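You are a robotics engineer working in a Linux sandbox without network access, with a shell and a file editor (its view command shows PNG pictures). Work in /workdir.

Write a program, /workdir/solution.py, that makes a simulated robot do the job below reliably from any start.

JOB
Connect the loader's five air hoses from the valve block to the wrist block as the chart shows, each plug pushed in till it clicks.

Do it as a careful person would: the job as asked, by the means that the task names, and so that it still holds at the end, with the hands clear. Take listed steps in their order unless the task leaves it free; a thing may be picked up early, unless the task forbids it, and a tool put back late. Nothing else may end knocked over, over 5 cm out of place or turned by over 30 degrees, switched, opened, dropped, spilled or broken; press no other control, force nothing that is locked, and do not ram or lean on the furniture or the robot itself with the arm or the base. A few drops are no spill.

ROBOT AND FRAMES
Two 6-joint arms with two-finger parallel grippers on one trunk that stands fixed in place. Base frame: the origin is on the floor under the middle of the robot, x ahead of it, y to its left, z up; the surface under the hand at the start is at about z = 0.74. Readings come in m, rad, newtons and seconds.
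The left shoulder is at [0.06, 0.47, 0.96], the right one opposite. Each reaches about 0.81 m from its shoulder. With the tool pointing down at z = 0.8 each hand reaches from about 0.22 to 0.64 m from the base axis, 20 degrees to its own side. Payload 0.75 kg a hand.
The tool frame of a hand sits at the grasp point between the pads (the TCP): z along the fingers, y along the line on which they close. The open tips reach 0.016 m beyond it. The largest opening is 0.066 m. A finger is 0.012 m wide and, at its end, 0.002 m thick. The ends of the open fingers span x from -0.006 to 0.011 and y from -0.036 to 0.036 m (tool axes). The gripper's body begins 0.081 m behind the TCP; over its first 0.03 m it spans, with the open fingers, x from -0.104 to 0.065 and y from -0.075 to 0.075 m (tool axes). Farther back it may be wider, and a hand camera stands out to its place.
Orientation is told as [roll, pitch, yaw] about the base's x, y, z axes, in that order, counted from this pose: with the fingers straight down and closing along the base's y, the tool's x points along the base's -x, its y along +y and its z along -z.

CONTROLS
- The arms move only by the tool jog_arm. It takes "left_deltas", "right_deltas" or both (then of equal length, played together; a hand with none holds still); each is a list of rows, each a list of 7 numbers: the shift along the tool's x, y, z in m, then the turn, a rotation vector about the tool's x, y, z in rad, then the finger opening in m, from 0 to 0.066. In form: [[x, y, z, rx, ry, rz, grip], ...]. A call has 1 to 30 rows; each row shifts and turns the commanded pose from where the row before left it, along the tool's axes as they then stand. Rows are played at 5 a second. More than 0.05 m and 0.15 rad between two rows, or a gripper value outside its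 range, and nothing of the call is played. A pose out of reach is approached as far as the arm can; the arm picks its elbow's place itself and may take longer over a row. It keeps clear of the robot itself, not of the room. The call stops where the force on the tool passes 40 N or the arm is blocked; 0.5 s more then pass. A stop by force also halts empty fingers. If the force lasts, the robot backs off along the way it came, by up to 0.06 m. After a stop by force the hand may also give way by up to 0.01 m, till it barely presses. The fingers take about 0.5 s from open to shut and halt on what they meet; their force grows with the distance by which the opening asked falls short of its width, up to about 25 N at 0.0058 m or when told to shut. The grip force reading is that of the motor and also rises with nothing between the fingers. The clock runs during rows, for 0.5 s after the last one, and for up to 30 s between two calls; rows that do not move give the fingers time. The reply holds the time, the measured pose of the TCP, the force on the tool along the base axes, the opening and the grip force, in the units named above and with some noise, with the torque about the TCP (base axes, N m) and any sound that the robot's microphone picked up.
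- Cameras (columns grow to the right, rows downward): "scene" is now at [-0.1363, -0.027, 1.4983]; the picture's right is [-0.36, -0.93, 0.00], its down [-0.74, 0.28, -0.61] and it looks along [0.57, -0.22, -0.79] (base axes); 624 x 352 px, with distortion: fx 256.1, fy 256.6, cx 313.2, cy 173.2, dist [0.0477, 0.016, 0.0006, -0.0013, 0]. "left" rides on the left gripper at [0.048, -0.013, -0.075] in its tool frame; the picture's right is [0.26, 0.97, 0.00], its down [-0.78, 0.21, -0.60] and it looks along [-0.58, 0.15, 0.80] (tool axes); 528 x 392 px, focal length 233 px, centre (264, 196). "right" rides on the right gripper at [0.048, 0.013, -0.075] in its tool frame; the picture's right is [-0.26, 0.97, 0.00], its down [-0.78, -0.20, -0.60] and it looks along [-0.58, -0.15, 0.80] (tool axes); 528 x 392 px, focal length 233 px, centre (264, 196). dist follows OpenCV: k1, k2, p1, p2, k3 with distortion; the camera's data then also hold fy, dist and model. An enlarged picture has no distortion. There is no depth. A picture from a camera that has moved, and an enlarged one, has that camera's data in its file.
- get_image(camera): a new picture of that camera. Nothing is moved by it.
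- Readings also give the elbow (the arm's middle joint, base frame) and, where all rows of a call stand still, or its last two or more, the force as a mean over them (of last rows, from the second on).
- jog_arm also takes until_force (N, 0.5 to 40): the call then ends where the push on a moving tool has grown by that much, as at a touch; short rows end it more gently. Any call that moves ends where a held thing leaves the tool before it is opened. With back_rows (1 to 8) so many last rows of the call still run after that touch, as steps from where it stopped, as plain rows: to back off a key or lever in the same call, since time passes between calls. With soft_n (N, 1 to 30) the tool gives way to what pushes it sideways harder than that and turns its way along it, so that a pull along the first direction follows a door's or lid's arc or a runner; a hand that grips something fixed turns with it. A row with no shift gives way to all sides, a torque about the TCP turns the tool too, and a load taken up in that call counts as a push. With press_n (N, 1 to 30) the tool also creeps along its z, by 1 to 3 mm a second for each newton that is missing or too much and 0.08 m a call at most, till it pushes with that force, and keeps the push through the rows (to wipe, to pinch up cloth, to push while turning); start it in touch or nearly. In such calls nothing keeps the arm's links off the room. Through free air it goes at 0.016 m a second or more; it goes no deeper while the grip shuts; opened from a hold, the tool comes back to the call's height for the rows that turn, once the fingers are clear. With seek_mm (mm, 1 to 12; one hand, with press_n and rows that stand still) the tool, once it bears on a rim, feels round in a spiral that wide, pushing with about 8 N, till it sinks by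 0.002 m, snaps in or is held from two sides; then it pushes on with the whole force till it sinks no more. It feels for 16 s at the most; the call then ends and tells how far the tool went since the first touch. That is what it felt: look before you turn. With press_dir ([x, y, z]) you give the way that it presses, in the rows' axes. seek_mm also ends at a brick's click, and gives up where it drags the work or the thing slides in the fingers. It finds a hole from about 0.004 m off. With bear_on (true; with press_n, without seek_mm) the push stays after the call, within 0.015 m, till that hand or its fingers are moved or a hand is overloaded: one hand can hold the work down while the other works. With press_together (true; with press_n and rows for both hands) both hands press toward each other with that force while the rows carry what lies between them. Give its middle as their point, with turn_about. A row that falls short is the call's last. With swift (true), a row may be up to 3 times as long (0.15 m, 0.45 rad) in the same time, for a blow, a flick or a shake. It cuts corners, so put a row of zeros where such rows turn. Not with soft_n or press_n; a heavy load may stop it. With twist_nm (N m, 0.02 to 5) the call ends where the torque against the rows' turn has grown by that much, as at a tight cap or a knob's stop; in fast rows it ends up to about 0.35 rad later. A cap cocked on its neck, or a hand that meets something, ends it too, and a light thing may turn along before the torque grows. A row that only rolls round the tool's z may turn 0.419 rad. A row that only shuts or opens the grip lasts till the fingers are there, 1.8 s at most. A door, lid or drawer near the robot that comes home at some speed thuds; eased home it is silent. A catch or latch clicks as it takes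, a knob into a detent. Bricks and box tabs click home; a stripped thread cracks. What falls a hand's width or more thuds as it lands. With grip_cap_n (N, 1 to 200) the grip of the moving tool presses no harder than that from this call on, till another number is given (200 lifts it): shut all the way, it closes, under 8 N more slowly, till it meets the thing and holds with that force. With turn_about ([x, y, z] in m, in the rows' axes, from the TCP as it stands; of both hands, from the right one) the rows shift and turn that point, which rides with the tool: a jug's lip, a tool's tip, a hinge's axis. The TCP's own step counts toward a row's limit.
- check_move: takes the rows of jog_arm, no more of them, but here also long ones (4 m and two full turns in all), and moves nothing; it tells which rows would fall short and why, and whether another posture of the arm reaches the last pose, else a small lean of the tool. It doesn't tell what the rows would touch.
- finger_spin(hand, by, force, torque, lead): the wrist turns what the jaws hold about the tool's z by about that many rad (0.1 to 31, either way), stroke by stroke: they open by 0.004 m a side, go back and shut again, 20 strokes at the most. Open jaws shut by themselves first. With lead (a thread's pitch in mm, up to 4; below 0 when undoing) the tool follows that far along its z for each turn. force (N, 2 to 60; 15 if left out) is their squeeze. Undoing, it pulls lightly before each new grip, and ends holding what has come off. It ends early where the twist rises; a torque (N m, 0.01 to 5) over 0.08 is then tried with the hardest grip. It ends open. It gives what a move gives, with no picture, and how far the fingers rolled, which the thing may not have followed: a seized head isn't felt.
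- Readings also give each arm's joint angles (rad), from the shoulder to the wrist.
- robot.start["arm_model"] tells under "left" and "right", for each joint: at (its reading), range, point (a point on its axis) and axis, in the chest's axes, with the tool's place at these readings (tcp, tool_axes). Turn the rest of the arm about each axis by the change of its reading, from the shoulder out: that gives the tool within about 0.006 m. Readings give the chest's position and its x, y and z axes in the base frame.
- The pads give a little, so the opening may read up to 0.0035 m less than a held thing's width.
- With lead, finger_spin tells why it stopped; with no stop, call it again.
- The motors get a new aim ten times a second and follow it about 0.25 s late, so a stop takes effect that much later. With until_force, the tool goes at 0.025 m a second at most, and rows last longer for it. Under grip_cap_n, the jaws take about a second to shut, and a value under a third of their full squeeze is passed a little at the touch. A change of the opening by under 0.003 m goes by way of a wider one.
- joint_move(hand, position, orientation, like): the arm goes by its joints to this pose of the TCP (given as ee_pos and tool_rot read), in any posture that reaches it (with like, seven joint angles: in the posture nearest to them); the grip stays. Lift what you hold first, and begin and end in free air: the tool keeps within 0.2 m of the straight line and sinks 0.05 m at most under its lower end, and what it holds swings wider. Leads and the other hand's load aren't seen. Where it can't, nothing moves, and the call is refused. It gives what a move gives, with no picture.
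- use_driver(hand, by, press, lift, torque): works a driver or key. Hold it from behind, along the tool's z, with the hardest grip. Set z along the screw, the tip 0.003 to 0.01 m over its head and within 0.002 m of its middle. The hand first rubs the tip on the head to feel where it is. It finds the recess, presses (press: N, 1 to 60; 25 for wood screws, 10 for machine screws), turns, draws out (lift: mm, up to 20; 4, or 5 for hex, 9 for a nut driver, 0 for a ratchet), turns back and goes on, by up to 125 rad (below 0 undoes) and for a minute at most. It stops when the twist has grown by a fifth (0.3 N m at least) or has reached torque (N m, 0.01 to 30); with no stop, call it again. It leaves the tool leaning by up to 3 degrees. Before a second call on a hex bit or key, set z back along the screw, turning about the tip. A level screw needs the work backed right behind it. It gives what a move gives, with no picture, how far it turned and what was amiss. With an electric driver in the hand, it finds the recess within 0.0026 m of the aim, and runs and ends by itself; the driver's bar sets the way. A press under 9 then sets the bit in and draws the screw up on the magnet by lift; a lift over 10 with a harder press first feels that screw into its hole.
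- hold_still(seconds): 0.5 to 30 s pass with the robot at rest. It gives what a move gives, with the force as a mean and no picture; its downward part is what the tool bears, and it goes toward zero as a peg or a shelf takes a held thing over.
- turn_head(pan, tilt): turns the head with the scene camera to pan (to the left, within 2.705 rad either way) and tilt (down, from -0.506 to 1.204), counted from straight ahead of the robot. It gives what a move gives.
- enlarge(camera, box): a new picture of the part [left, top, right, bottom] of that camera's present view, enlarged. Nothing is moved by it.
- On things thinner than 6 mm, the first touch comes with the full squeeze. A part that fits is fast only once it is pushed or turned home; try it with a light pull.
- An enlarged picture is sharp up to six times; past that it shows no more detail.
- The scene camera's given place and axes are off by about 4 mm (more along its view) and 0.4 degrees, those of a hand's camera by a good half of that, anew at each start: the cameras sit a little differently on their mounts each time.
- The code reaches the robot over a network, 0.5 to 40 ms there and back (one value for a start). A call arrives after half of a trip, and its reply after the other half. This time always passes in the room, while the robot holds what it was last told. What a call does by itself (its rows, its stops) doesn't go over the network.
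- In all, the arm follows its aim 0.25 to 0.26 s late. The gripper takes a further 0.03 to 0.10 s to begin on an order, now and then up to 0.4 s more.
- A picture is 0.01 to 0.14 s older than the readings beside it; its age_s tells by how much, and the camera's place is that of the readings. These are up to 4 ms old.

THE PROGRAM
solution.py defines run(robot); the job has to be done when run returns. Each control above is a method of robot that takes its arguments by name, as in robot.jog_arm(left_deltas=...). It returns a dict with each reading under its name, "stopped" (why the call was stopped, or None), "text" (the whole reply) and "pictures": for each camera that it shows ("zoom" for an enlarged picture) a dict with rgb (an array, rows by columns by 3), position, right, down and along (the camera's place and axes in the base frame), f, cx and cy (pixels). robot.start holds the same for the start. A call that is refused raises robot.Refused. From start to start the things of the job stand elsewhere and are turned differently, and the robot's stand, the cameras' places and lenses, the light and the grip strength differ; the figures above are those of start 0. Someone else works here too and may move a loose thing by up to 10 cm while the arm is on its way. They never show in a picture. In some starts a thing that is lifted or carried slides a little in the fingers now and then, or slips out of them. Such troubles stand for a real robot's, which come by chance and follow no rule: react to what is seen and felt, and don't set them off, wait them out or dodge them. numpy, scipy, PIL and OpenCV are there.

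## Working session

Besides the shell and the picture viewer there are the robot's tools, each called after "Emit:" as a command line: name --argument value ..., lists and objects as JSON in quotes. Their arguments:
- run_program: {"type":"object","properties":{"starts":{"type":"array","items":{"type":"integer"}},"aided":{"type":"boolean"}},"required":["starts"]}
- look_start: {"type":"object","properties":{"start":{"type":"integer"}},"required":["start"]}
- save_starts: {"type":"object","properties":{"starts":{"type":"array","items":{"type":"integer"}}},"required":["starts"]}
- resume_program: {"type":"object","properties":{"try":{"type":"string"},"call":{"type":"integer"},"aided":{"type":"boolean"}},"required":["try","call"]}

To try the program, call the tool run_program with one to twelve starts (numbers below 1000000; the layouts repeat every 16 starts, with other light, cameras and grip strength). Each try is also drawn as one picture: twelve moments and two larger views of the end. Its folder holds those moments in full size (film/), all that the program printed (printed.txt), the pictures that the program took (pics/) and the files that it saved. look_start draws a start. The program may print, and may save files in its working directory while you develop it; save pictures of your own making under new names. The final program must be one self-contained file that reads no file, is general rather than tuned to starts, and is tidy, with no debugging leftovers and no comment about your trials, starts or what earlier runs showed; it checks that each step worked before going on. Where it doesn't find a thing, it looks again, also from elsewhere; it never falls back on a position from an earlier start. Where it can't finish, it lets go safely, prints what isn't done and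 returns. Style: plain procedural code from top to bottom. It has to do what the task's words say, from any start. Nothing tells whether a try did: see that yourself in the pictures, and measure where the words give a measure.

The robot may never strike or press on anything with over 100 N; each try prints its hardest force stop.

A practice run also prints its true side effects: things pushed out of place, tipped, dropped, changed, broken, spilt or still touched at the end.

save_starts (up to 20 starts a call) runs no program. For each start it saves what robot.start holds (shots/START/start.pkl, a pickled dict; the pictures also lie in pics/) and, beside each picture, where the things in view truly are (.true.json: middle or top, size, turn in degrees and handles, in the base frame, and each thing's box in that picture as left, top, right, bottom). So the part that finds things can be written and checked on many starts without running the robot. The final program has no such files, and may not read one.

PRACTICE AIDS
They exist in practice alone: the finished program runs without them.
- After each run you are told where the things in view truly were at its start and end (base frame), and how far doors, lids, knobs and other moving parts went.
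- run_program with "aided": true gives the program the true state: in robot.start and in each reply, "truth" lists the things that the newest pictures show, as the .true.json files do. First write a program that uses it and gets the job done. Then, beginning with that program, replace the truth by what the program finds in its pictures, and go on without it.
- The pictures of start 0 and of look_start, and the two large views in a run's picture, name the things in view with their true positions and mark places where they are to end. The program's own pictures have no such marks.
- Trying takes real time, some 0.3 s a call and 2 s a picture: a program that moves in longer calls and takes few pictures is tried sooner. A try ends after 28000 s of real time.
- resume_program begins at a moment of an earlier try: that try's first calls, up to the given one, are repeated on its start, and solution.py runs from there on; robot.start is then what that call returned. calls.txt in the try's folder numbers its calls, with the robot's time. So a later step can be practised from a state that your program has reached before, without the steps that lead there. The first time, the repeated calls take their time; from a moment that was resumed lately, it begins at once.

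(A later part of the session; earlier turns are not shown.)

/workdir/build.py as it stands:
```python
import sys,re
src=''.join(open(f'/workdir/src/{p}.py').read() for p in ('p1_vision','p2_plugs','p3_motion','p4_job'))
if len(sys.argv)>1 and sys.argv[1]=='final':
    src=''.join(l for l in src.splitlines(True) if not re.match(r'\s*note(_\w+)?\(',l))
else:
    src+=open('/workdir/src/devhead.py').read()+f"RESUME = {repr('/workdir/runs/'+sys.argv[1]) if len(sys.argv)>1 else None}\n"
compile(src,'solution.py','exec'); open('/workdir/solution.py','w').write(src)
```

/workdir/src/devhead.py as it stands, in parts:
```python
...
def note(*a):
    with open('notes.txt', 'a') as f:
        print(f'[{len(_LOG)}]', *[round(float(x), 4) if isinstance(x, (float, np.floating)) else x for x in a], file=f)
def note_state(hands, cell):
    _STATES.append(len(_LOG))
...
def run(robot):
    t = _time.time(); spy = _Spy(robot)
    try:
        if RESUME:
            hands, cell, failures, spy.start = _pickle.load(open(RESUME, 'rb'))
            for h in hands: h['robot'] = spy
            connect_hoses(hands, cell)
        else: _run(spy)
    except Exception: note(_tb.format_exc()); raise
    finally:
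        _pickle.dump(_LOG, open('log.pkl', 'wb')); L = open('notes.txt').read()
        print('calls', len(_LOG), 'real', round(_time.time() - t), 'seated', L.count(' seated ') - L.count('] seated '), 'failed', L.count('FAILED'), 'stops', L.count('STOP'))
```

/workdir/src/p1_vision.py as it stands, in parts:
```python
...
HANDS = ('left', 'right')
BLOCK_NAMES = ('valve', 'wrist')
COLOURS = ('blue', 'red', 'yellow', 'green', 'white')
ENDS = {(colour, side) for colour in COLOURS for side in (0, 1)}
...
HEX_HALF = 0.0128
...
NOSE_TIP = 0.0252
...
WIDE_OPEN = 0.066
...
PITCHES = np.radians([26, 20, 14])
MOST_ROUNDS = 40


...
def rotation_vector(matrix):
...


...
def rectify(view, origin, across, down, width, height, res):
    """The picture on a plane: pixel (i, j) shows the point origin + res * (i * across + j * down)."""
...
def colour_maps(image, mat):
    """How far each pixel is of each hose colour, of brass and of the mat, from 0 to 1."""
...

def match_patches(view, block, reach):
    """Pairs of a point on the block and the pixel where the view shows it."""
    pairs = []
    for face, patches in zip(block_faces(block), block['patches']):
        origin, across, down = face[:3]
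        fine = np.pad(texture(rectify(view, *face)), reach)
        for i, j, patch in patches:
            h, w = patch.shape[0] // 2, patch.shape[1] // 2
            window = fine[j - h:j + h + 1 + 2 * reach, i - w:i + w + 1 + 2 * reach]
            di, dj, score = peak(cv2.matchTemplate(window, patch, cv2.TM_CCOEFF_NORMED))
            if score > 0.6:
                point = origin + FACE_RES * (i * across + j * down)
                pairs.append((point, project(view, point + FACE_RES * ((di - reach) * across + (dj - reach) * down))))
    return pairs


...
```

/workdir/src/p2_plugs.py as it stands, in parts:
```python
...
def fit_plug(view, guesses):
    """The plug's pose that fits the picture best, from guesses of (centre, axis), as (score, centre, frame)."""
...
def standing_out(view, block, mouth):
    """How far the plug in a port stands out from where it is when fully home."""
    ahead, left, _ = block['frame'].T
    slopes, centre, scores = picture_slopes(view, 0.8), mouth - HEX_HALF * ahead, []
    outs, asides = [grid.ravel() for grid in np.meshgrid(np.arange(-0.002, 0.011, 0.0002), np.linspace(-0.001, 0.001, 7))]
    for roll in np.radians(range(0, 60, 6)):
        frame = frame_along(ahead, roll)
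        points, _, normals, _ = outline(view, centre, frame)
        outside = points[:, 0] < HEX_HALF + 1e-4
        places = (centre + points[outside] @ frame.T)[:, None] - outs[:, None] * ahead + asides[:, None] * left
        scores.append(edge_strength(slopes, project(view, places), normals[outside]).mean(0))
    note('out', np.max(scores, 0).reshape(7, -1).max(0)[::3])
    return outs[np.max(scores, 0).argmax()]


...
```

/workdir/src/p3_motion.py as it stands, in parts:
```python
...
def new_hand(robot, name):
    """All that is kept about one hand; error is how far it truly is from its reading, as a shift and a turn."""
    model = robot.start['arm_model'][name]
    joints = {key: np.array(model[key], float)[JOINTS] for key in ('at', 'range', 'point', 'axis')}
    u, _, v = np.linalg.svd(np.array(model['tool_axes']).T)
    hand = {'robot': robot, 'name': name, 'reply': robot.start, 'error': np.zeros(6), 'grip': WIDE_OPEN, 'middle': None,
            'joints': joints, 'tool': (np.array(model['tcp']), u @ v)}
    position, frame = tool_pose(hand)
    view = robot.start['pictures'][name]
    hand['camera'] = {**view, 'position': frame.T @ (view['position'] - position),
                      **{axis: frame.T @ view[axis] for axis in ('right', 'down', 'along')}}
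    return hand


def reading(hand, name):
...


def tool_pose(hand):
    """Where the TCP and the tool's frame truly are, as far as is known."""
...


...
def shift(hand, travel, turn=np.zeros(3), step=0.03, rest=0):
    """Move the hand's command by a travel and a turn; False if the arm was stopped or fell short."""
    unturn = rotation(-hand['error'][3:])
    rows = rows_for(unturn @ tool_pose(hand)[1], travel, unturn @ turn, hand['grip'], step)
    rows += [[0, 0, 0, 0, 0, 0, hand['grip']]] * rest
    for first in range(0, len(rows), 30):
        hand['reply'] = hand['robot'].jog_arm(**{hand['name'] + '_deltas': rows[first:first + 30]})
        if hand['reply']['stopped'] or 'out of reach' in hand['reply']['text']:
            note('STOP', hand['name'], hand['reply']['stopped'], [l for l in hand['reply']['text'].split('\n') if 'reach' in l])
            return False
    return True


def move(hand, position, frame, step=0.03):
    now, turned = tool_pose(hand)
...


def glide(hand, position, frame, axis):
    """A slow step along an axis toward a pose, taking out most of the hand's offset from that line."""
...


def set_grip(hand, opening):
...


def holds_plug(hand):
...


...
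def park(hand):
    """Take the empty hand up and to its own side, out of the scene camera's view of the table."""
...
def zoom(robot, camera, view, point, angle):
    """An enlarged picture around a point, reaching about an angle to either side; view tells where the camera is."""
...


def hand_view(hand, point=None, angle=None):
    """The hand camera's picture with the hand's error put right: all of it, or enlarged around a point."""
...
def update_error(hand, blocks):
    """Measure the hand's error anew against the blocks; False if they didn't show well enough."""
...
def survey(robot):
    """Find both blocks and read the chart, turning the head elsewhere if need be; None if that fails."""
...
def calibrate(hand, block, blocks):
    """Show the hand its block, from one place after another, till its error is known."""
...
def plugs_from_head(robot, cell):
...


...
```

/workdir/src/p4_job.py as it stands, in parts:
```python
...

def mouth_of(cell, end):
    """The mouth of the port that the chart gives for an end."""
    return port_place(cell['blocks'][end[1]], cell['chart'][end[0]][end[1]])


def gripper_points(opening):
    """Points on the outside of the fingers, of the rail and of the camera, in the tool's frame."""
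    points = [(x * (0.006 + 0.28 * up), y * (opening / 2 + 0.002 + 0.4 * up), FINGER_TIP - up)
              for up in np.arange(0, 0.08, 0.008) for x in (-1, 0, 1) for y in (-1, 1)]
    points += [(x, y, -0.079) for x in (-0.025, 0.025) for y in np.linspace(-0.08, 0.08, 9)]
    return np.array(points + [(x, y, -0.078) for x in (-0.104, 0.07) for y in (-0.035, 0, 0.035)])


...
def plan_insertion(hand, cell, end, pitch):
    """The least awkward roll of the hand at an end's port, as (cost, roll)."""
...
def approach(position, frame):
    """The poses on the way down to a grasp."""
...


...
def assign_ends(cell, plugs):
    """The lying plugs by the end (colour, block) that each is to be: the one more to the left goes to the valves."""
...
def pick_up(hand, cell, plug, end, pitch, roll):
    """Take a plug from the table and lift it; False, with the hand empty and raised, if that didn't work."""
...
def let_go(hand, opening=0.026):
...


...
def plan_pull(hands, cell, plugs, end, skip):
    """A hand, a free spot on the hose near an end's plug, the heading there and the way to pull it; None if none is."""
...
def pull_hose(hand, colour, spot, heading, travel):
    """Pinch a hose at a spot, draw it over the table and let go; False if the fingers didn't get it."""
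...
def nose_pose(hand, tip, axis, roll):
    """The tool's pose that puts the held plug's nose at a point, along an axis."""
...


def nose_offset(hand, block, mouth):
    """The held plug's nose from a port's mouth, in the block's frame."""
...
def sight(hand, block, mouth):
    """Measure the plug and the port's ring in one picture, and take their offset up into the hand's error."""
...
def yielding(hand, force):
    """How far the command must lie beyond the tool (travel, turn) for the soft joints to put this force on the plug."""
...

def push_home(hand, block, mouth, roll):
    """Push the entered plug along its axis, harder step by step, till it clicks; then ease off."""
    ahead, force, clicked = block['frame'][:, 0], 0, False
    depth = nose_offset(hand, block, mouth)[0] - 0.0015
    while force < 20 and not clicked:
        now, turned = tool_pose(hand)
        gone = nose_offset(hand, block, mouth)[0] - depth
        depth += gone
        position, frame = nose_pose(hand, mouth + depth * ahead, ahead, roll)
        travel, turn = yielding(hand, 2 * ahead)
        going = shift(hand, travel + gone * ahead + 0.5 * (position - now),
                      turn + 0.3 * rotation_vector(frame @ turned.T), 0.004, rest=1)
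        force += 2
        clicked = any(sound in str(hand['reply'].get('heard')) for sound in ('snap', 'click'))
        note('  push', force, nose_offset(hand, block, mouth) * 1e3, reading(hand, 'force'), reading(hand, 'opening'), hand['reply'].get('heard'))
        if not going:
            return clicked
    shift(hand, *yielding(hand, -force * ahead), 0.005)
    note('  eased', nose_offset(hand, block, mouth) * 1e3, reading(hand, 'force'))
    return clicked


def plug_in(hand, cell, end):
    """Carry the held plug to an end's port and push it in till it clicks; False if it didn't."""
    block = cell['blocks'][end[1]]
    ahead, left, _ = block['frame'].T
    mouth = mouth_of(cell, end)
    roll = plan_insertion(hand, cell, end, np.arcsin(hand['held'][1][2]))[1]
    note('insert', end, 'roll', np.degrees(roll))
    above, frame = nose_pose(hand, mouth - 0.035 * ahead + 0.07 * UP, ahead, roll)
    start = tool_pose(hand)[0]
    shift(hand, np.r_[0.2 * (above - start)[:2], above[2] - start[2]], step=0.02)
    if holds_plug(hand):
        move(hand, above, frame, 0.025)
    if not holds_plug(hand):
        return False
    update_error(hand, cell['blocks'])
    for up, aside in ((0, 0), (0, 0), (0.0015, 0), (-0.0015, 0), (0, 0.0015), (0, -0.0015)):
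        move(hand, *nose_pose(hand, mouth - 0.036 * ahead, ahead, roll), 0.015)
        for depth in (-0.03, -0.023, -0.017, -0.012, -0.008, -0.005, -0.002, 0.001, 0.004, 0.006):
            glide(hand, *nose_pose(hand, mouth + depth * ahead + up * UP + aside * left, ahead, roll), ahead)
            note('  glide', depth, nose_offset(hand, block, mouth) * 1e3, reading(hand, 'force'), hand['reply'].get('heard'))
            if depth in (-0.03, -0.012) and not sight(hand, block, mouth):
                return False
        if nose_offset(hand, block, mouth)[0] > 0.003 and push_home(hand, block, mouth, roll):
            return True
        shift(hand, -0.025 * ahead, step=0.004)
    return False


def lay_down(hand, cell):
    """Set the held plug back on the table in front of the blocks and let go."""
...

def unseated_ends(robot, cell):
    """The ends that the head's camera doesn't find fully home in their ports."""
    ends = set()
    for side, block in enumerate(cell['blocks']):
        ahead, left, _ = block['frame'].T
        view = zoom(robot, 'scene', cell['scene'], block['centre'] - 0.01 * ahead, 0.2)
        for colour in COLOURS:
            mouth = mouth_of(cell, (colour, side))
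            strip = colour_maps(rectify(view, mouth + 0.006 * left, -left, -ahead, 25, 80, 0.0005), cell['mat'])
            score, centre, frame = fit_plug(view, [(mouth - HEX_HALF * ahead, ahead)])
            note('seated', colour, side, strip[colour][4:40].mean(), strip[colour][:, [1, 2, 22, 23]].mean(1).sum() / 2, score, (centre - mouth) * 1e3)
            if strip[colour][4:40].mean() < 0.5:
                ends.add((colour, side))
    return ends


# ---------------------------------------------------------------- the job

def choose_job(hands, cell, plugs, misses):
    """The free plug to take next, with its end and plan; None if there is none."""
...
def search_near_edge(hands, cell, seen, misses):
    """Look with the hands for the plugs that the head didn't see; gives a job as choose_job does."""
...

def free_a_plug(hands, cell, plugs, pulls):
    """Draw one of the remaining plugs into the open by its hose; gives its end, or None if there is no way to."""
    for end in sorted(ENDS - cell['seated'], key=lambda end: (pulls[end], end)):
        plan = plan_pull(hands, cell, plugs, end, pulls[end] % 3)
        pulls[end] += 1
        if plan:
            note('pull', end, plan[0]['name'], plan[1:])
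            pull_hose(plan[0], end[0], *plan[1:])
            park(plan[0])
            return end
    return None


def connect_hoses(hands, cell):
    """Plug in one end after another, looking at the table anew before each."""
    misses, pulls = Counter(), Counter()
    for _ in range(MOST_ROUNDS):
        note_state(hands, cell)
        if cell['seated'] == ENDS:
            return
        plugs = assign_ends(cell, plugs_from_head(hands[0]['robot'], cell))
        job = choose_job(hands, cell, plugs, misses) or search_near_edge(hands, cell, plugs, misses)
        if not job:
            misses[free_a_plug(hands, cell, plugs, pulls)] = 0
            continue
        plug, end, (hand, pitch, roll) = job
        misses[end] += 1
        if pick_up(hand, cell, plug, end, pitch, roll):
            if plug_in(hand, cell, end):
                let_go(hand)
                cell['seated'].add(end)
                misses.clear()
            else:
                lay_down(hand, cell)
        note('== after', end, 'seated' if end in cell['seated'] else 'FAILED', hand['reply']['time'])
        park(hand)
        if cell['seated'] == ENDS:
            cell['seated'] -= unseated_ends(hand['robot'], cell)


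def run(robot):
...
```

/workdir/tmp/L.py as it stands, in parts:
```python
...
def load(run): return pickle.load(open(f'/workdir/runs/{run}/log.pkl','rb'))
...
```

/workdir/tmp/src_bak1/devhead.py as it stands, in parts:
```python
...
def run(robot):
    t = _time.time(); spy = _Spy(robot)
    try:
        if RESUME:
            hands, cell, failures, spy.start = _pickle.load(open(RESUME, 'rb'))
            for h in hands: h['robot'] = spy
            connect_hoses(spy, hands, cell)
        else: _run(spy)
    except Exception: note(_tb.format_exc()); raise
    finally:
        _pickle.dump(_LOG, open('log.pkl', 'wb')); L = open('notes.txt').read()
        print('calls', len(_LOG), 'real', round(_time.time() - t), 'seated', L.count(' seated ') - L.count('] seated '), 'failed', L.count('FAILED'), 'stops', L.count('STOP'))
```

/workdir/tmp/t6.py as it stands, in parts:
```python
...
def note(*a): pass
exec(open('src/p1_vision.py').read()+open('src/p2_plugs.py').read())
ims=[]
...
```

```bash
cd /workdir && python3 - <<'EOF'
p='src/p2_plugs.py'; s=open(p).read()
s=s.replace("    note('out', np.max(scores, 0).reshape(7, -1).max(0)[::3])\n","")
open(p,'w').write(s)

p='src/p3_motion.py'; s=open(p).read()
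s=s.replace("""'grip': WIDE_OPEN, 'middle': None,
            'joints': joints,""","""'grip': WIDE_OPEN, 'middle': None,
            'clicked': False, 'joints': joints,""")
s=s.replace("""rows[first:first + 30]})
""","""rows[first:first + 30]})
        hand['clicked'] |= any(sound in str(hand['reply'].get('heard')) for sound in ('snap', 'click'))
""")
s+='''

def plugs_in_ports(robot, cell):
    """For each end whose port shows a plug of the right colour, how far that plug stands out."""
    outs = {}
    for side, block in enumerate(cell['blocks']):
        ahead, left, _ = block['frame'].T
        view = zoom(robot, 'scene', cell['scene'], block['centre'] - 0.01 * ahead, 0.2)
        for colour in COLOURS:
            mouth = mouth_of(cell, (colour, side))
            strip = rectify(view, mouth + 0.005 * left - 0.006 * ahead, -left, -ahead, 21, 30, 0.0005)
            note('port', colour, side, colour_maps(strip, cell['mat'])[colour].mean(), 1e3 * standing_out(view, block, mouth))
            if colour_maps(strip, cell['mat'])[colour].mean() > 0.6:
                outs[colour, side] = standing_out(view, block, mouth)
    return outs
'''
open(p,'w').write(s)

p='src/p4_job.py'; s=open(p).read()
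a=s.index('def mouth_of('); b=s.index('def gripper_points(')
mouth=s[a:b]; s=s[:a]+s[b:]
a=s.index('def push_home('); b=s.index('def plug_in(')
s=s[:a]+'''def push_home(hand, block, mouth, roll):
    """Push the entered plug along its axis, harder step by step, till it clicks and once more; then ease off."""
    ahead, force, limit = block['frame'][:, 0], 0, HARDEST_PUSH
    depth = nose_offset(hand, block, mouth)[0] - 0.0015
    while force < limit:
        now, turned = tool_pose(hand)
        gone = nose_offset(hand, block, mouth)[0] - depth
        depth += gone
        position, frame = nose_pose(hand, mouth + depth * ahead, ahead, roll)
        travel, turn = yielding(hand, 2 * ahead)
        if not shift(hand, travel + gone * ahead + 0.5 * (position - now),
                     turn + 0.3 * rotation_vector(frame @ turned.T), 0.004, rest=1):
            return
        force += 2
        note('  push', force, nose_offset(hand, block, mouth) * 1e3, reading(hand, 'force'), reading(hand, 'opening'), hand['reply'].get('heard'))
        if hand['clicked']:
            limit = min(limit, force + 2)
    shift(hand, *yielding(hand, -force * ahead), 0.005)
    note('  eased', nose_offset(hand, block, mouth) * 1e3, reading(hand, 'force'))


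'''+s[b:]
s=s.replace('''        move(hand, *nose_pose(hand, mouth - 0.036 * ahead, ahead, roll), 0.015)
''','''        move(hand, *nose_pose(hand, mouth - 0.036 * ahead, ahead, roll), 0.015)
        hand['clicked'] = False
''')
s=s.replace('''        if nose_offset(hand, block, mouth)[0] > 0.003 and push_home(hand, block, mouth, roll):
            return True
''','''        if nose_offset(hand, block, mouth)[0] > 0.003:
            push_home(hand, block, mouth, roll)
        if hand['clicked']:
            return True
''')
a=s.index('def unseated_ends('); b=s.index('# ---------------------------------------------------------------- the job')
s=s[:a]+'''def press_again(hand, cell, end, out):
    """Take hold of a plug that stands out of its port and push it home."""
    block, mouth, pitch = cell['blocks'][end[1]], mouth_of(cell, end), PITCHES[0]
    ahead, roll = block['frame'][:, 0], plan_insertion(hand, cell, end, pitch)[1]
    centre = mouth - (HEX_HALF + out) * ahead
    hand['held'] = np.array([-0.003, hand['middle'] or 0, 0.015]), np.array([-np.cos(pitch), 0, np.sin(pitch)])
    hand['grip'], hand['clicked'] = 0.032, False
    position, frame = nose_pose(hand, centre + NOSE_TIP * ahead, ahead, roll)
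    for pose in approach(position, frame)[:2]:
        move(hand, *pose, 0.04)
    update_error(hand, cell['blocks'])
    move(hand, position - 0.025 * frame[:, 2], frame, 0.01)
    score, seen, _ = fit_plug(hand_view(hand, centre, 0.5), [(centre, ahead)])
    note('again', end, score, (seen - centre) * 1e3)
    if score > 0.45:
        hand['error'][:3] += centre - seen
    for height in (0.016, 0.008, 0.003, 0):
        glide(hand, position - height * frame[:, 2], frame, frame[:, 2])
    set_grip(hand, 0)
    if holds_plug(hand) and sight(hand, block, mouth):
        push_home(hand, block, mouth, roll)
    let_go(hand)


'''+s[b:]
a=s.index('def free_a_plug('); 
s=s[:a]+'''def free_a_plug(hands, cell, plugs, pulls):
    """Draw one of the remaining plugs into the open by its hose; gives its end, or None if there is no way to."""
    for end in sorted(ENDS - cell['seated'], key=lambda end: (pulls[end], end)):
        plan = plan_pull(hands, cell, plugs, end, pulls[end] % 3)
        pulls[end] += 1
        if plan:
            note('pull', end, plan[0]['name'], plan[1:])
            pull_hose(plan[0], end[0], *plan[1:])
            park(plan[0])
            return end
    return None


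def connect_end(hand, cell, plug, end, pitch, roll):
    """Take a plug to its port; False, with the plug on the table again, if it didn't click home."""
    if not pick_up(hand, cell, plug, end, pitch, roll):
        return False
    if not plug_in(hand, cell, end):
        lay_down(hand, cell)
        return False
    let_go(hand)
    return True


def connect_hoses(robot, hands, cell):
    """Plug in one end after another, looking anew before each, till the head's camera finds them all home."""
    misses, pulls, presses = Counter(), Counter(), Counter()
    for _ in range(MOST_ROUNDS):
        note_state(hands, cell)
        plugs = assign_ends(cell, plugs_from_head(robot, cell)) if cell['seated'] != ENDS else {}
        job = choose_job(hands, cell, plugs, misses) or search_near_edge(hands, cell, plugs, misses)
        if job:
            plug, end, (hand, pitch, roll) = job
            misses[end] += 1
            if connect_end(hand, cell, plug, end, pitch, roll):
                cell['seated'].add(end)
                misses.clear()
            note('== after', end, 'seated' if end in cell['seated'] else 'FAILED', hand['reply']['time'])
            park(hand)
            continue
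        outs = plugs_in_ports(robot, cell)
        cell['seated'] = {end for end, out in outs.items() if out < 0.003 and end in cell['seated'] or out < 0.0045 and presses[end]}
        loose = [end for end in outs if end not in cell['seated'] and presses[end] < 2]
        if cell['seated'] == ENDS:
            return
        if loose:
            end = loose[0]
            presses[end] += 1
            press_again(hands[end[1]], cell, end, outs[end])
            park(hands[end[1]])
        else:
            misses[free_a_plug(hands, cell, plugs, pulls)] = 0


def run(robot):
    hands = [new_hand(robot, name) for name in HANDS]
    for hand in hands:
        park(hand)
    cell = survey(robot)
    if cell is None:
        print('No hose is connected: the blocks or the chart were not found.')
        return
    for hand, block in zip(hands, cell['blocks']):
        known = calibrate(hand, block, cell['blocks'])
        park(hand)
        if not known:
            print(f"No hose is connected: the {hand['name']} hand's camera didn't find its block.")
            return
    try:
        connect_hoses(robot, hands, cell)
    except robot.Refused as refusal:
        print(f'Stopped early, as the robot refused a call: {refusal}')
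        for hand in hands:
            lay_down(hand, cell)
            park(hand)
    for colour, side in sorted(ENDS - cell['seated']):
        print(f'Not done: the {colour} hose is not plugged into the {BLOCK_NAMES[side]} block.')
'''
open(p,'w').write(s)
p='src/p1_vision.py'; s=open(p).read()
s=s.replace("def match_patches(",mouth+"def match_patches(")
s=s.replace("MOST_ROUNDS = 40\n","HARDEST_PUSH = 24\nMOST_ROUNDS = 40\n")
open(p,'w').write(s)
p='src/devhead.py'; s=open(p).read()
s=s.replace("connect_hoses(hands, cell)","connect_hoses(spy, hands, cell)").replace("            for h in hands: h['robot'] = spy\n","            for h in hands: h['robot'] = spy; h['clicked'] = False\n")
open(p,'w').write(s)
EOF
grep -n "def mouth_of" src/*.py
```

```text
src/p1_vision.py:231:def mouth_of(cell, end):
```

```bash
cd /workdir && python3 - <<'EOF'
p='src/p4_job.py'; s=open(p).read()
s=s.replace('''    """Take hold of a plug that stands out of its port and push it home."""''','''    """Take hold of a plug that stands out of its port and push it home; False if the fingers didn't get it."""''')
s=s.replace('''    if holds_plug(hand) and sight(hand, block, mouth):
        push_home(hand, block, mouth, roll)
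    let_go(hand)
''','''    gripped = holds_plug(hand) and sight(hand, block, mouth)
    if gripped:
        push_home(hand, block, mouth, roll)
    let_go(hand)
    return gripped
''')
s=s.replace('''        cell['seated'] = {end for end, out in outs.items() if out < 0.003 and end in cell['seated'] or out < 0.0045 and presses[end]}
''','''        cell['seated'] &= {end for end, out in outs.items() if out < (0.0045 if presses[end] else 0.003)}
''')
s=s.replace('''            press_again(hands[end[1]], cell, end, outs[end])
''','''            if press_again(hands[end[1]], cell, end, outs[end]):
                cell['seated'].add(end)
''')
open(p,'w').write(s)
EOF
cd tmp; cat > t9.py <<'EOF'
from L import *
np.set_printoptions(precision=2)
hands,cell,_,start=pickle.load(open(f'/workdir/runs/019_start0/state_15.pkl','rb'))
for run,ns in (('020_start0',(45,46)),('019_start0',(6,7))):
  log=load(run)
  for side,n in enumerate(ns):
    v=view(run,log,n); b=cell['blocks'][side]; ahead,left,_=b['frame'].T
    for c in COLOURS:
        mouth=mouth_of(cell,(c,side))
        strip = rectify(v, mouth + 0.005 * left - 0.006 * ahead, -left, -ahead, 21, 30, 0.0005)
        s2 = rectify(v, mouth + 0.002 * left - 0.02 * ahead, -left, -ahead, 9, 60, 0.0005)
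        print(c,side,colour_maps(strip,cell['mat'])[c].mean().round(2),colour_maps(s2,cell['mat'])['brass'].mean(1).sum().round(1)/2)
EOF
python3 t9.py
```

```text
blue 0 1.0 8.15
red 0 1.0 9.7
yellow 0 1.0 13.0
green 0 1.0 9.85
white 0 1.0 9.9
blue 1 1.0 8.0
red 1 1.0 9.55
yellow 1 1.0 12.25
green 1 1.0 9.35
white 1 1.0 9.9
blue 0 0.0 0.0
red 0 0.0 0.0
yellow 0 0.0 0.0
green 0 0.0 0.0
white 0 0.84 0.0
blue 1 0.0 0.0
red 1 0.0 0.0
yellow 1 0.0 0.0
green 1 0.0 0.0
white 1 0.05 0.0
```

```bash
cd /workdir && python3 - <<'EOF'
p='src/p3_motion.py'; s=open(p).read()
a=s.index("            strip = rectify(view, mouth + 0.005"); b=s.index("                outs[colour, side] =")
s=s[:a]+'''            strip = colour_maps(rectify(view, mouth + 0.004 * left, -left, -ahead, 9, 50, 0.001), cell['mat'])
            body, ferrule = strip[colour][6:21].mean(), strip['brass'][20:, 3:6].mean()
            note('port', colour, side, body, ferrule, 1e3 * standing_out(view, block, mouth))
            if body > 0.5 and ferrule > 0.08:
'''+s[b:]
open(p,'w').write(s)
EOF
python3 build.py 020_start0/state_46.pkl; tail -3 runs/020_start0/calls.txt
```

```text
445 501.5 s jog_arm
446 501.5 s enlarge
447 503.6 s enlarge
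```

```bash
cd /workdir && python3 build.py 019_start0/state_401.pkl
```

```text
(no output)
```

Emit:
resume_program --try "019_start0" --call 401

```text
start 0: the program ran to its end; ended at 576 s after 103 calls; force stops 0; side effects: none; picture: runs/021_start0/film.png
truly, at the start (base frame, m): green air hose middle [0.325, -0.167, 0.744]; green hose plug middle [0.371, 0.058, 0.748], turned 50.0 degrees; green hose plug middle [0.315, -0.397, 0.748], turned 116.0 degrees; blue air hose middle [0.239, -0.004, 0.744]; blue hose plug middle [0.282, -0.231, 0.748], turned 21.0 degrees; white air hose middle [0.28, -0.101, 0.75]; white hose plug middle [0.307, 0.124, 0.748], turned 165.0 degrees; white hose plug middle [0.323, -0.323, 0.748], turned 21.0 degrees; red air hose middle [0.421, -0.021, 0.745]; red hose plug middle [0.478, 0.203, 0.748], turned 27.0 degrees; red hose plug middle [0.361, -0.243, 0.748], turned 106.0 degrees; yellow air hose middle [0.435, -0.074, 0.743]; yellow hose plug middle [0.403, 0.154, 0.748], turned 53.0 degrees; yellow hose plug middle [0.443, -0.3, 0.748], turned 36.0 degrees; new cartridge middle [0.385, -0.5, 0.77], turned 90.0 degrees
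truly, at the end (base frame, m): green air hose middle [0.416, -0.117, 0.77]; green hose plug middle [0.504, 0.036, 0.785], turned -88.0 degrees; green hose plug middle [0.504, -0.287, 0.785], turned 89.0 degrees; blue air hose middle [0.418, 0.009, 0.772]; blue hose plug middle [0.504, 0.168, 0.785], turned -91.0 degrees; blue hose plug middle [0.504, -0.156, 0.785], turned -73.0 degrees; white air hose middle [0.408, -0.092, 0.765]; white hose plug middle [0.504, -0.008, 0.785], turned 88.0 degrees; white hose plug middle [0.503, -0.2, 0.785], turned 90.0 degrees; red air hose middle [0.398, 0.014, 0.767]; red hose plug middle [0.504, 0.124, 0.785], turned 87.0 degrees; red hose plug middle [0.504, -0.112, 0.785], turned -131.0 degrees; yellow air hose middle [0.418, -0.08, 0.769]; yellow hose plug middle [0.503, 0.08, 0.785], turned -129.0 degrees; yellow hose plug middle [0.504, -0.244, 0.785], turned 89.0 degrees; clamp nut middle [0.415, -0.64, 0.87], turned -90.0 degrees
calls 103 real 247 seated 1 failed 0 stops 0
```

```bash
cd /workdir; cut -c1-190 runs/021_start0/notes.txt | grep -v -E "ring|locate|glide|touch|near|check"
```

```text
[2] plugs 
     ('green', 0) [0.367 0.065] 64 gap 7 risk 1.00
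[3] plan ('green', 0) left pitch 26.0 roll 0.0 cost 0.0431
[6] close 0.5925 [-4.747  1.711 -7.841] [ 0.253  4.711 -7.841] [0.378 0.925 0.048]
[7] plan ('green', 0) left pitch 26.0 roll 0.0 cost 0.0475
[9] close 0.5796 [-1.261 -1.003  1.912] [-0.261  1.997 -5.929] [0.369 0.929 0.035]
[16] gripped 0.0164 25.0 [-2.224  4.378 15.371]
[18] hold 0.6365 [-3.744  3.896 15.036] [-0.92   0.003  0.393] 0.0163
[18] insert ('green', 0) roll -8.0
[21] error left [ 3.073 -0.195 -2.065] [ 3.251 -1.122 -1.647]
[24] hold 0.5839 [-3.328  3.625 14.618] [-0.915  0.007  0.404] 0.0163
[24] sight [ 0.196 -0.954  0.232] nose [-34.644  -2.573   3.111]
[28] hold 0.5663 [-3.138  3.669 14.365] [-0.914  0.005  0.405] 0.0163
[28] sight [-0.711 -0.116  0.116] nose [-14.121  -1.085   0.117]
[35]   push 2 [ 7.472  0.518 -0.181] [-10.5   5.6   2.7] 0.0161 None
[36]   push 4 [ 8.596  0.436 -0.415] [-15.5  10.8   3.8] 0.0161 None
[37]   push 6 [ 9.477  0.715 -1.11 ] [-19.8  11.3   3.5] 0.0161 None
[38]   push 8 [ 9.979  0.85  -1.114] [-20.    9.6   2.3] 0.0161 None
[39] HEARD snap
[39]   push 10 [12.764  0.902 -0.976] [-17.9   8.2   0.4] 0.0161 snap
[40]   push 12 [14.536  0.833 -1.548] [-23.2   9.6   1.1] 0.0161 None
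[41]   eased [14.097  0.179 -2.136] [-15.2  14.3   4.5]
[43] == after ('green', 0) seated 498.3
[45] plugs
[46] port blue 0 1.0 0.2696 0.6
[46] port red 0 1.0 0.3333 6.6
[46] port yellow 0 1.0 0.4087 1.8
[46] port green 0 1.0 0.3117 1.2
[46] port white 0 1.0 0.3291 3.0
[47] port blue 1 1.0 0.2699 1.0
[47] port red 1 1.0 0.3202 1.6
[47] port yellow 1 0.9997 0.3792 1.0
[47] port green 1 1.0 0.3145 1.4
[47] port white 1 1.0 0.3294 1.8
[50] error left [ 4.236 -1.078 -0.732] [ 3.42  -0.902 -1.481]
[52] again ('red', 0) 0.579 [ 4.498  0.172 -2.968]
[58] hold 0.528 [-3.198  3.589 14.493] [-0.898  0.03   0.44 ] 0.0143
[58] sight [ 0.277 -1.139 -1.288] nose [ 6.405  0.009 -0.496]
[59]   push 2 [ 6.481  0.094 -0.442] [-10.    7.1   4.4] 0.0143 None
[60]   push 4 [ 6.92  -0.139 -0.543] [-11.6   3.3   5.3] 0.0143 None
[61]   push 6 [ 7.256 -0.062 -0.476] [-10.    1.4   4. ] 0.0142 None
[62]   push 8 [ 7.476  0.307 -0.581] [-14.7   4.7   3.3] 0.0142 None
[63]   push 10 [ 7.779  0.391 -0.476] [-15.9   6.    0.7] 0.0142 None
[64] HEARD snap
[64]   push 12 [11.482  0.574 -0.102] [-12.8   1.7   0.2] 0.0142 snap
[65]   push 14 [11.856  0.736 -0.471] [-26.2   8.8   3. ] 0.0142 None
[66]   eased [11.237  0.181 -0.289] [-10.    8.4   4.7]
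[72] plugs
[74] plugs
[77] plugs
[79] port blue 0 1.0 0.2692 0.8
[79] port red 0 1.0 0.3186 2.2
[79] port yellow 0 1.0 0.4145 2.0
[79] port green 0 1.0 0.3146 1.2
[79] port white 0 1.0 0.3323 3.2
[80] port blue 1 1.0 0.2681 1.4
[80] port red 1 1.0 0.3229 1.6
[80] port yellow 1 0.9998 0.3826 1.0
[80] port green 1 1.0 0.315 1.4
[80] port white 1 1.0 0.3302 1.8
[83] error left [ 3.353 -0.751 -1.256] [ 3.279 -1.288 -1.323]
[85] again ('white', 0) 0.6189 [ 0.946  0.942 -0.432]
[91] hold 0.6195 [-2.771  3.288 14.81 ] [-0.91   0.017  0.413] 0.0158
[91] sight [ 0.589  0.616 -0.209] nose [10.018  0.395  0.143]
[92]   push 2 [10.527  0.076 -0.654] [-13.8  13.4   3.5] 0.0157 None
[93]   push 4 [10.895  0.278 -0.867] [-13.5  10.3   3. ] 0.0157 None
[94]   push 6 [11.391  0.722 -0.943] [-16.5  11.5   0.5] 0.0156 None
[95] HEARD snap
[95]   push 8 [11.89   0.841 -0.844] [-13.6   6.6   0.2] 0.0156 snap
[96]   push 10 [12.932  1.048 -0.552] [-15.9   6.4  -0.1] 0.0156 None
[97]   eased [12.817  0.233 -0.846] [-10.4  12.8   3.2]
[101] plugs
[102] port blue 0 1.0 0.2725 0.6
[102] port red 0 1.0 0.3183 2.2
[102] port yellow 0 0.9998 0.4082 1.8
[102] port green 0 1.0 0.3146 1.2
[102] port white 0 1.0 0.323 1.0
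[103] port blue 1 1.0 0.2695 1.4
[103] port red 1 1.0 0.3241 1.6
[103] port yellow 1 0.9995 0.3809 1.0
[103] port green 1 1.0 0.3145 1.4
[103] port white 1 1.0 0.3306 1.8
```

```bash
cd /workdir && sed -i 's/(0.0045 if presses\[end\] else 0.003)/(0.0036 if presses[end] else 0.0026)/' src/p4_job.py && python3 build.py
```

```text
(no output)
```

Emit:
run_program --starts '[1,2,3,4]' --aided true

```text
start 1: the program ran to its end; ended at 606 s after 563 calls; force stops 0; side effects: none; picture: runs/022_start1/film.png
truly, at the start (base frame, m): green air hose middle [0.219, -0.062, 0.744]; green hose plug middle [0.21, 0.169, 0.748], turned 71.0 degrees; green hose plug middle [0.229, -0.293, 0.748], turned 109.0 degrees; blue air hose middle [0.293, -0.007, 0.744]; blue hose plug middle [0.292, 0.225, 0.748], turned 92.0 degrees; blue hose plug middle [0.294, -0.237, 0.748], turned 95.0 degrees; white air hose middle [0.334, -0.042, 0.744]; white hose plug middle [0.331, 0.189, 0.748], turned 69.0 degrees; white hose plug middle [0.337, -0.273, 0.748], turned 107.0 degrees; red air hose middle [0.428, -0.172, 0.743]; red hose plug middle [0.431, 0.058, 0.748], turned 73.0 degrees; red hose plug middle [0.403, -0.402, 0.748], turned 99.0 degrees; yellow air hose middle [0.467, -0.035, 0.743]; yellow hose plug middle [0.456, 0.196, 0.748], turned 81.0 degrees; yellow hose plug middle [0.477, -0.266, 0.748], turned 163.0 degrees
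truly, at the end (base frame, m): green air hose middle [0.416, -0.126, 0.776]; green hose plug middle [0.504, 0.036, 0.785], turned -90.0 degrees; green hose plug middle [0.504, -0.288, 0.785], turned -90.0 degrees; blue air hose middle [0.415, 0.006, 0.775]; blue hose plug middle [0.504, 0.168, 0.785], turned -115.0 degrees; blue hose plug middle [0.504, -0.156, 0.785], turned 93.0 degrees; white air hose middle [0.39, -0.103, 0.764]; white hose plug middle [0.504, -0.008, 0.785], turned -90.0 degrees; white hose plug middle [0.504, -0.2, 0.785], turned -90.0 degrees; red air hose middle [0.403, -0.015, 0.761]; red hose plug middle [0.504, 0.124, 0.785], turned 91.0 degrees; red hose plug middle [0.504, -0.112, 0.785], turned 92.0 degrees; yellow air hose middle [0.43, -0.067, 0.762]; yellow hose plug middle [0.504, 0.08, 0.785], turned 92.0 degrees; yellow hose plug middle [0.504, -0.244, 0.785], turned -91.0 degrees; clamp nut middle [0.415, -0.64, 0.87], turned -90.0 degrees
calls 563 real 1040 seated 9 failed 3 stops 2

start 2: the program ran to its end; ended at 597 s after 568 calls; force stops 1, the hardest at 40 N; side effects: none; picture: runs/022_start2/film.png
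truly, at the start (base frame, m): green air hose middle [0.225, -0.178, 0.744]; green hose plug middle [0.241, 0.052, 0.748], turned 65.0 degrees; green hose plug middle [0.209, -0.409, 0.748], turned 102.0 degrees; blue air hose middle [0.285, -0.165, 0.744]; blue hose plug middle [0.284, 0.066, 0.748], turned 93.0 degrees; blue hose plug middle [0.286, -0.396, 0.748], turned 95.0 degrees; white air hose middle [0.33, -0.16, 0.744]; white hose plug middle [0.33, 0.071, 0.748], turned 62.0 degrees; white hose plug middle [0.33, -0.391, 0.748], turned 110.0 degrees; red air hose middle [0.368, -0.181, 0.743]; red hose plug middle [0.363, 0.05, 0.748], turned 35.0 degrees; red hose plug middle [0.372, -0.412, 0.748], turned 128.0 degrees; yellow air hose middle [0.454, -0.246, 0.743]; yellow hose plug middle [0.448, -0.015, 0.748], turned 56.0 degrees; yellow hose plug middle [0.459, -0.477, 0.748], turned 141.0 degrees; new cartridge middle [0.385, -0.6, 0.77], turned 90.0 degrees
truly, at the end (base frame, m): green air hose middle [0.415, -0.225, 0.775]; green hose plug middle [0.504, -0.064, 0.785], turned -89.0 degrees; green hose plug middle [0.504, -0.388, 0.785], turned -91.0 degrees; blue air hose middle [0.415, -0.094, 0.773]; blue hose plug middle [0.504, 0.068, 0.785], turned -135.0 degrees; blue hose plug middle [0.504, -0.256, 0.785], turned 89.0 degrees; white air hose middle [0.391, -0.204, 0.762]; white hose plug middle [0.504, -0.108, 0.785], turned -97.0 degrees; white hose plug middle [0.504, -0.3, 0.785], turned 91.0 degrees; red air hose middle [0.397, -0.095, 0.762]; red hose plug middle [0.504, 0.024, 0.785], turned -90.0 degrees; red hose plug middle [0.504, -0.212, 0.785], turned 88.0 degrees; yellow air hose middle [0.419, -0.183, 0.767];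 yellow hose plug middle [0.504, -0.02, 0.785], turned 93.0 degrees; yellow hose plug middle [0.504, -0.344, 0.785], turned 90.0 degrees; new cartridge middle [0.385, -0.6, 0.77], turned 90.0 degrees
calls 568 real 1055 seated 10 failed 1 stops 1

start 3: the program ran to its end; ended at 531 s after 480 calls; force stops 0; side effects: none; picture: runs/022_start3/film.png
truly, at the start (base frame, m): green air hose middle [0.316, -0.146, 0.744]; green hose plug middle [0.297, 0.083, 0.748], turned 62.0 degrees; green hose plug middle [0.352, -0.374, 0.748], turned 100.0 degrees; blue air hose middle [0.251, -0.014, 0.744]; blue hose plug middle [0.235, 0.216, 0.748], turned 88.0 degrees; blue hose plug middle [0.271, -0.244, 0.748], turned 103.0 degrees; white air hose middle [0.32, -0.056, 0.745]; white hose plug middle [0.304, 0.173, 0.748], turned 121.0 degrees; white hose plug middle [0.303, -0.286, 0.748], turned -99.0 degrees; red air hose middle [0.407, -0.013, 0.743]; red hose plug middle [0.355, 0.212, 0.748], turned 65.0 degrees; red hose plug middle [0.436, -0.241, 0.748], turned 88.0 degrees; yellow air hose middle [0.459, -0.127, 0.743]; yellow hose plug middle [0.421, 0.101, 0.748], turned 31.0 degrees; yellow hose plug middle [0.49, -0.355, 0.748], turned 159.0 degrees; new cartridge middle [0.385, -0.5, 0.77], turned 90.0 degrees
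truly, at the end (base frame, m): green air hose middle [0.416, -0.127, 0.773]; green hose plug middle [0.504, 0.036, 0.785], turned -93.0 degrees; green hose plug middle [0.504, -0.288, 0.785], turned 88.0 degrees; blue air hose middle [0.415, 0.005, 0.775]; blue hose plug middle [0.504, 0.168, 0.785], turned -92.0 degrees; blue hose plug middle [0.503, -0.156, 0.785], turned -69.0 degrees; white air hose middle [0.391, -0.105, 0.762]; white hose plug middle [0.504, -0.008, 0.785], turned -88.0 degrees; white hose plug middle [0.504, -0.2, 0.785], turned 79.0 degrees; red air hose middle [0.397, 0.004, 0.762]; red hose plug middle [0.504, 0.124, 0.785], turned 96.0 degrees; red hose plug middle [0.504, -0.112, 0.785], turned 88.0 degrees; yellow air hose middle [0.417, -0.083, 0.767]; yellow hose plug middle [0.504, 0.08, 0.785], turned -173.0 degrees; yellow hose plug middle [0.503, -0.244, 0.785], turned 88.0 degrees; clamp nut middle [0.415, -0.64, 0.87], turned -90.0 degrees
calls 480 real 926 seated 10 failed 0 stops 0

start 4: the program ran to its end; ended at 829 s after 742 calls; force stops 1, the hardest at 40 N; side effects: none; picture: runs/022_start4/film.png
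truly, at the start (base frame, m): green air hose middle [0.331, -0.178, 0.743]; green hose plug middle [0.265, 0.043, 0.748], turned 52.0 degrees; green hose plug middle [0.394, -0.399, 0.748], turned 29.0 degrees; blue air hose middle [0.247, -0.016, 0.744]; blue hose plug middle [0.224, 0.214, 0.748], turned 94.0 degrees; blue hose plug middle [0.27, -0.246, 0.748], turned 102.0 degrees; white air hose middle [0.31, -0.014, 0.744]; white hose plug middle [0.284, 0.215, 0.748], turned 59.0 degrees; white hose plug middle [0.31, -0.243, 0.748], turned -100.0 degrees; red air hose middle [0.358, -0.09, 0.744]; red hose plug middle [0.359, 0.141, 0.748], turned 68.0 degrees; red hose plug middle [0.344, -0.32, 0.748], turned -98.0 degrees; yellow air hose middle [0.453, -0.099, 0.743]; yellow hose plug middle [0.47, 0.132, 0.748], turned 51.0 degrees; yellow hose plug middle [0.436, -0.329, 0.748], turned 136.0 degrees
truly, at the end (base frame, m): green air hose middle [0.416, -0.126, 0.77]; green hose plug middle [0.504, 0.035, 0.785], turned -78.0 degrees; green hose plug middle [0.503, -0.287, 0.785], turned 95.0 degrees; blue air hose middle [0.415, 0.006, 0.773]; blue hose plug middle [0.504, 0.168, 0.785], turned -92.0 degrees; blue hose plug middle [0.504, -0.156, 0.785], turned -166.0 degrees; white air hose middle [0.399, -0.082, 0.764]; white hose plug middle [0.504, -0.007, 0.785], turned -92.0 degrees; white hose plug middle [0.504, -0.2, 0.785], turned 84.0 degrees; red air hose middle [0.399, -0.007, 0.762]; red hose plug middle [0.503, 0.124, 0.785], turned 90.0 degrees; red hose plug middle [0.504, -0.112, 0.785], turned 87.0 degrees; yellow air hose middle [0.419, -0.08, 0.763]; yellow hose plug middle [0.504, 0.08, 0.785], turned 89.0 degrees; yellow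 hose plug middle [0.504, -0.243, 0.785], turned 90.0 degrees; clamp nut middle [0.415, -0.64, 0.87], turned -90.0 degrees
calls 742 real 1643 seated 10 failed 4 stops 7
```

```bash
cd /workdir; ls runs | tail -5
```

```text
021_start0
022_start1
022_start2
022_start3
022_start4
```

```bash
cd /workdir && for k in 1 2 3 4; do echo "=== $k"; grep -E "after|STOP|pull|again|pinch|HEARD [^s]|open place|Trace" runs/022_start$k/notes.txt | cut -c1-230; done
```

```text
=== 1
[57] == after ('red', 0) seated 65.8
[101] == after ('red', 1) seated 113.3
[118] == after ('yellow', 1) FAILED 132.5
[164] == after ('yellow', 0) seated 184.2
[207] == after ('yellow', 1) seated 229.3
[227] HEARD thud
[229] == after ('white', 1) FAILED 252.8
[275] == after ('white', 0) seated 306.3
[320] == after ('white', 1) seated 353.1
[364] == after ('blue', 1) seated 399.6
[410] == after ('blue', 0) seated 448.2
[474] == after ('green', 1) seated 499.0
[493] STOP left None ['left hand out of reach, approached as far as the arm can: row 2 (row 2: joint 5 at its end (1 is at the shoulder); short by 0.01 m and 0.122 rad)']
[517] STOP left stopped in row 4 (left hand): the held thing left the tool; the commanded pose is now the measured one []
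[523] == after ('green', 0) FAILED 552.9
[540] again ('green', 0) 0.5244 [ 4.797 -2.224 -4.751]
=== 2
[55] == after ('yellow', 1) seated 61.7
[100] == after ('yellow', 0) seated 111.0
[143] == after ('red', 1) seated 157.2
[187] == after ('red', 0) seated 207.6
[229] == after ('white', 1) seated 252.0
[272] == after ('white', 0) seated 298.0
[315] == after ('blue', 1) seated 343.1
[360] == after ('blue', 0) seated 392.5
[416] == after ('green', 0) seated 445.3
[504] STOP right stopped in row 2 (right hand): the force on the tool passed its limit at 40 N (the readings are from after the stop); the commanded pose is now the measured one []
[519] == after ('green', 1) FAILED 549.1
[564] == after ('green', 1) seated 592.5
=== 3
[57] == after ('red', 1) seated 67.2
[102] == after ('yellow', 1) seated 117.5
[149] == after ('yellow', 0) seated 166.6
[196] == after ('red', 0) seated 216.1
[240] == after ('green', 1) seated 262.8
[287] == after ('white', 0) seated 315.1
[332] == after ('white', 1) seated 367.4
[379] == after ('green', 0) seated 420.2
[427] == after ('blue', 1) seated 473.5
[476] == after ('blue', 0) seated 525.9
=== 4
[57] == after ('yellow', 0) seated 68.2
[103] == after ('yellow', 1) seated 118.2
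[150] == after ('green', 1) seated 166.6
[195] STOP left stopped in row 4 (left hand): the arm was blocked (hand on something outside); the commanded pose is now the measured one []
[220] STOP left stopped in row 4 (left hand): the arm was blocked (hand on something outside); the commanded pose is now the measured one []
[245] STOP left stopped in row 4 (left hand): the arm was blocked (hand on something outside); the commanded pose is now the measured one []
[270] STOP left stopped in row 4 (left hand): the arm was blocked (hand on something outside); the commanded pose is now the measured one []
[295] STOP left stopped in row 4 (left hand): the arm was blocked (hand on something outside); the commanded pose is now the measured one []
[322] == after ('green', 0) FAILED 355.5
[399] == after ('red', 0) seated 443.5
[444] STOP left stopped in row 4 (left hand): the arm was blocked; the commanded pose is now the measured one []
[446] == after ('white', 0) seated 496.9
[454] == after ('red', 1) FAILED 506.5
[462] == after ('white', 1) FAILED 516.9
[509] == after ('blue', 1) seated 569.2
[517] == after ('red', 1) FAILED 578.5
[564] == after ('white', 1) seated 631.9
[609] == after ('green', 0) seated 683.9
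[654] == after ('red', 1) seated 734.3
[709] == after ('blue', 0) seated 788.1
[718] again ('yellow', 0) 0.6071 [ 5.436  0.955 -3.449]
[736] STOP left stopped in row 3 (left hand): the force on the tool passed its limit at 40 N (the readings are from after the stop); the commanded pose is now the measured one []
```

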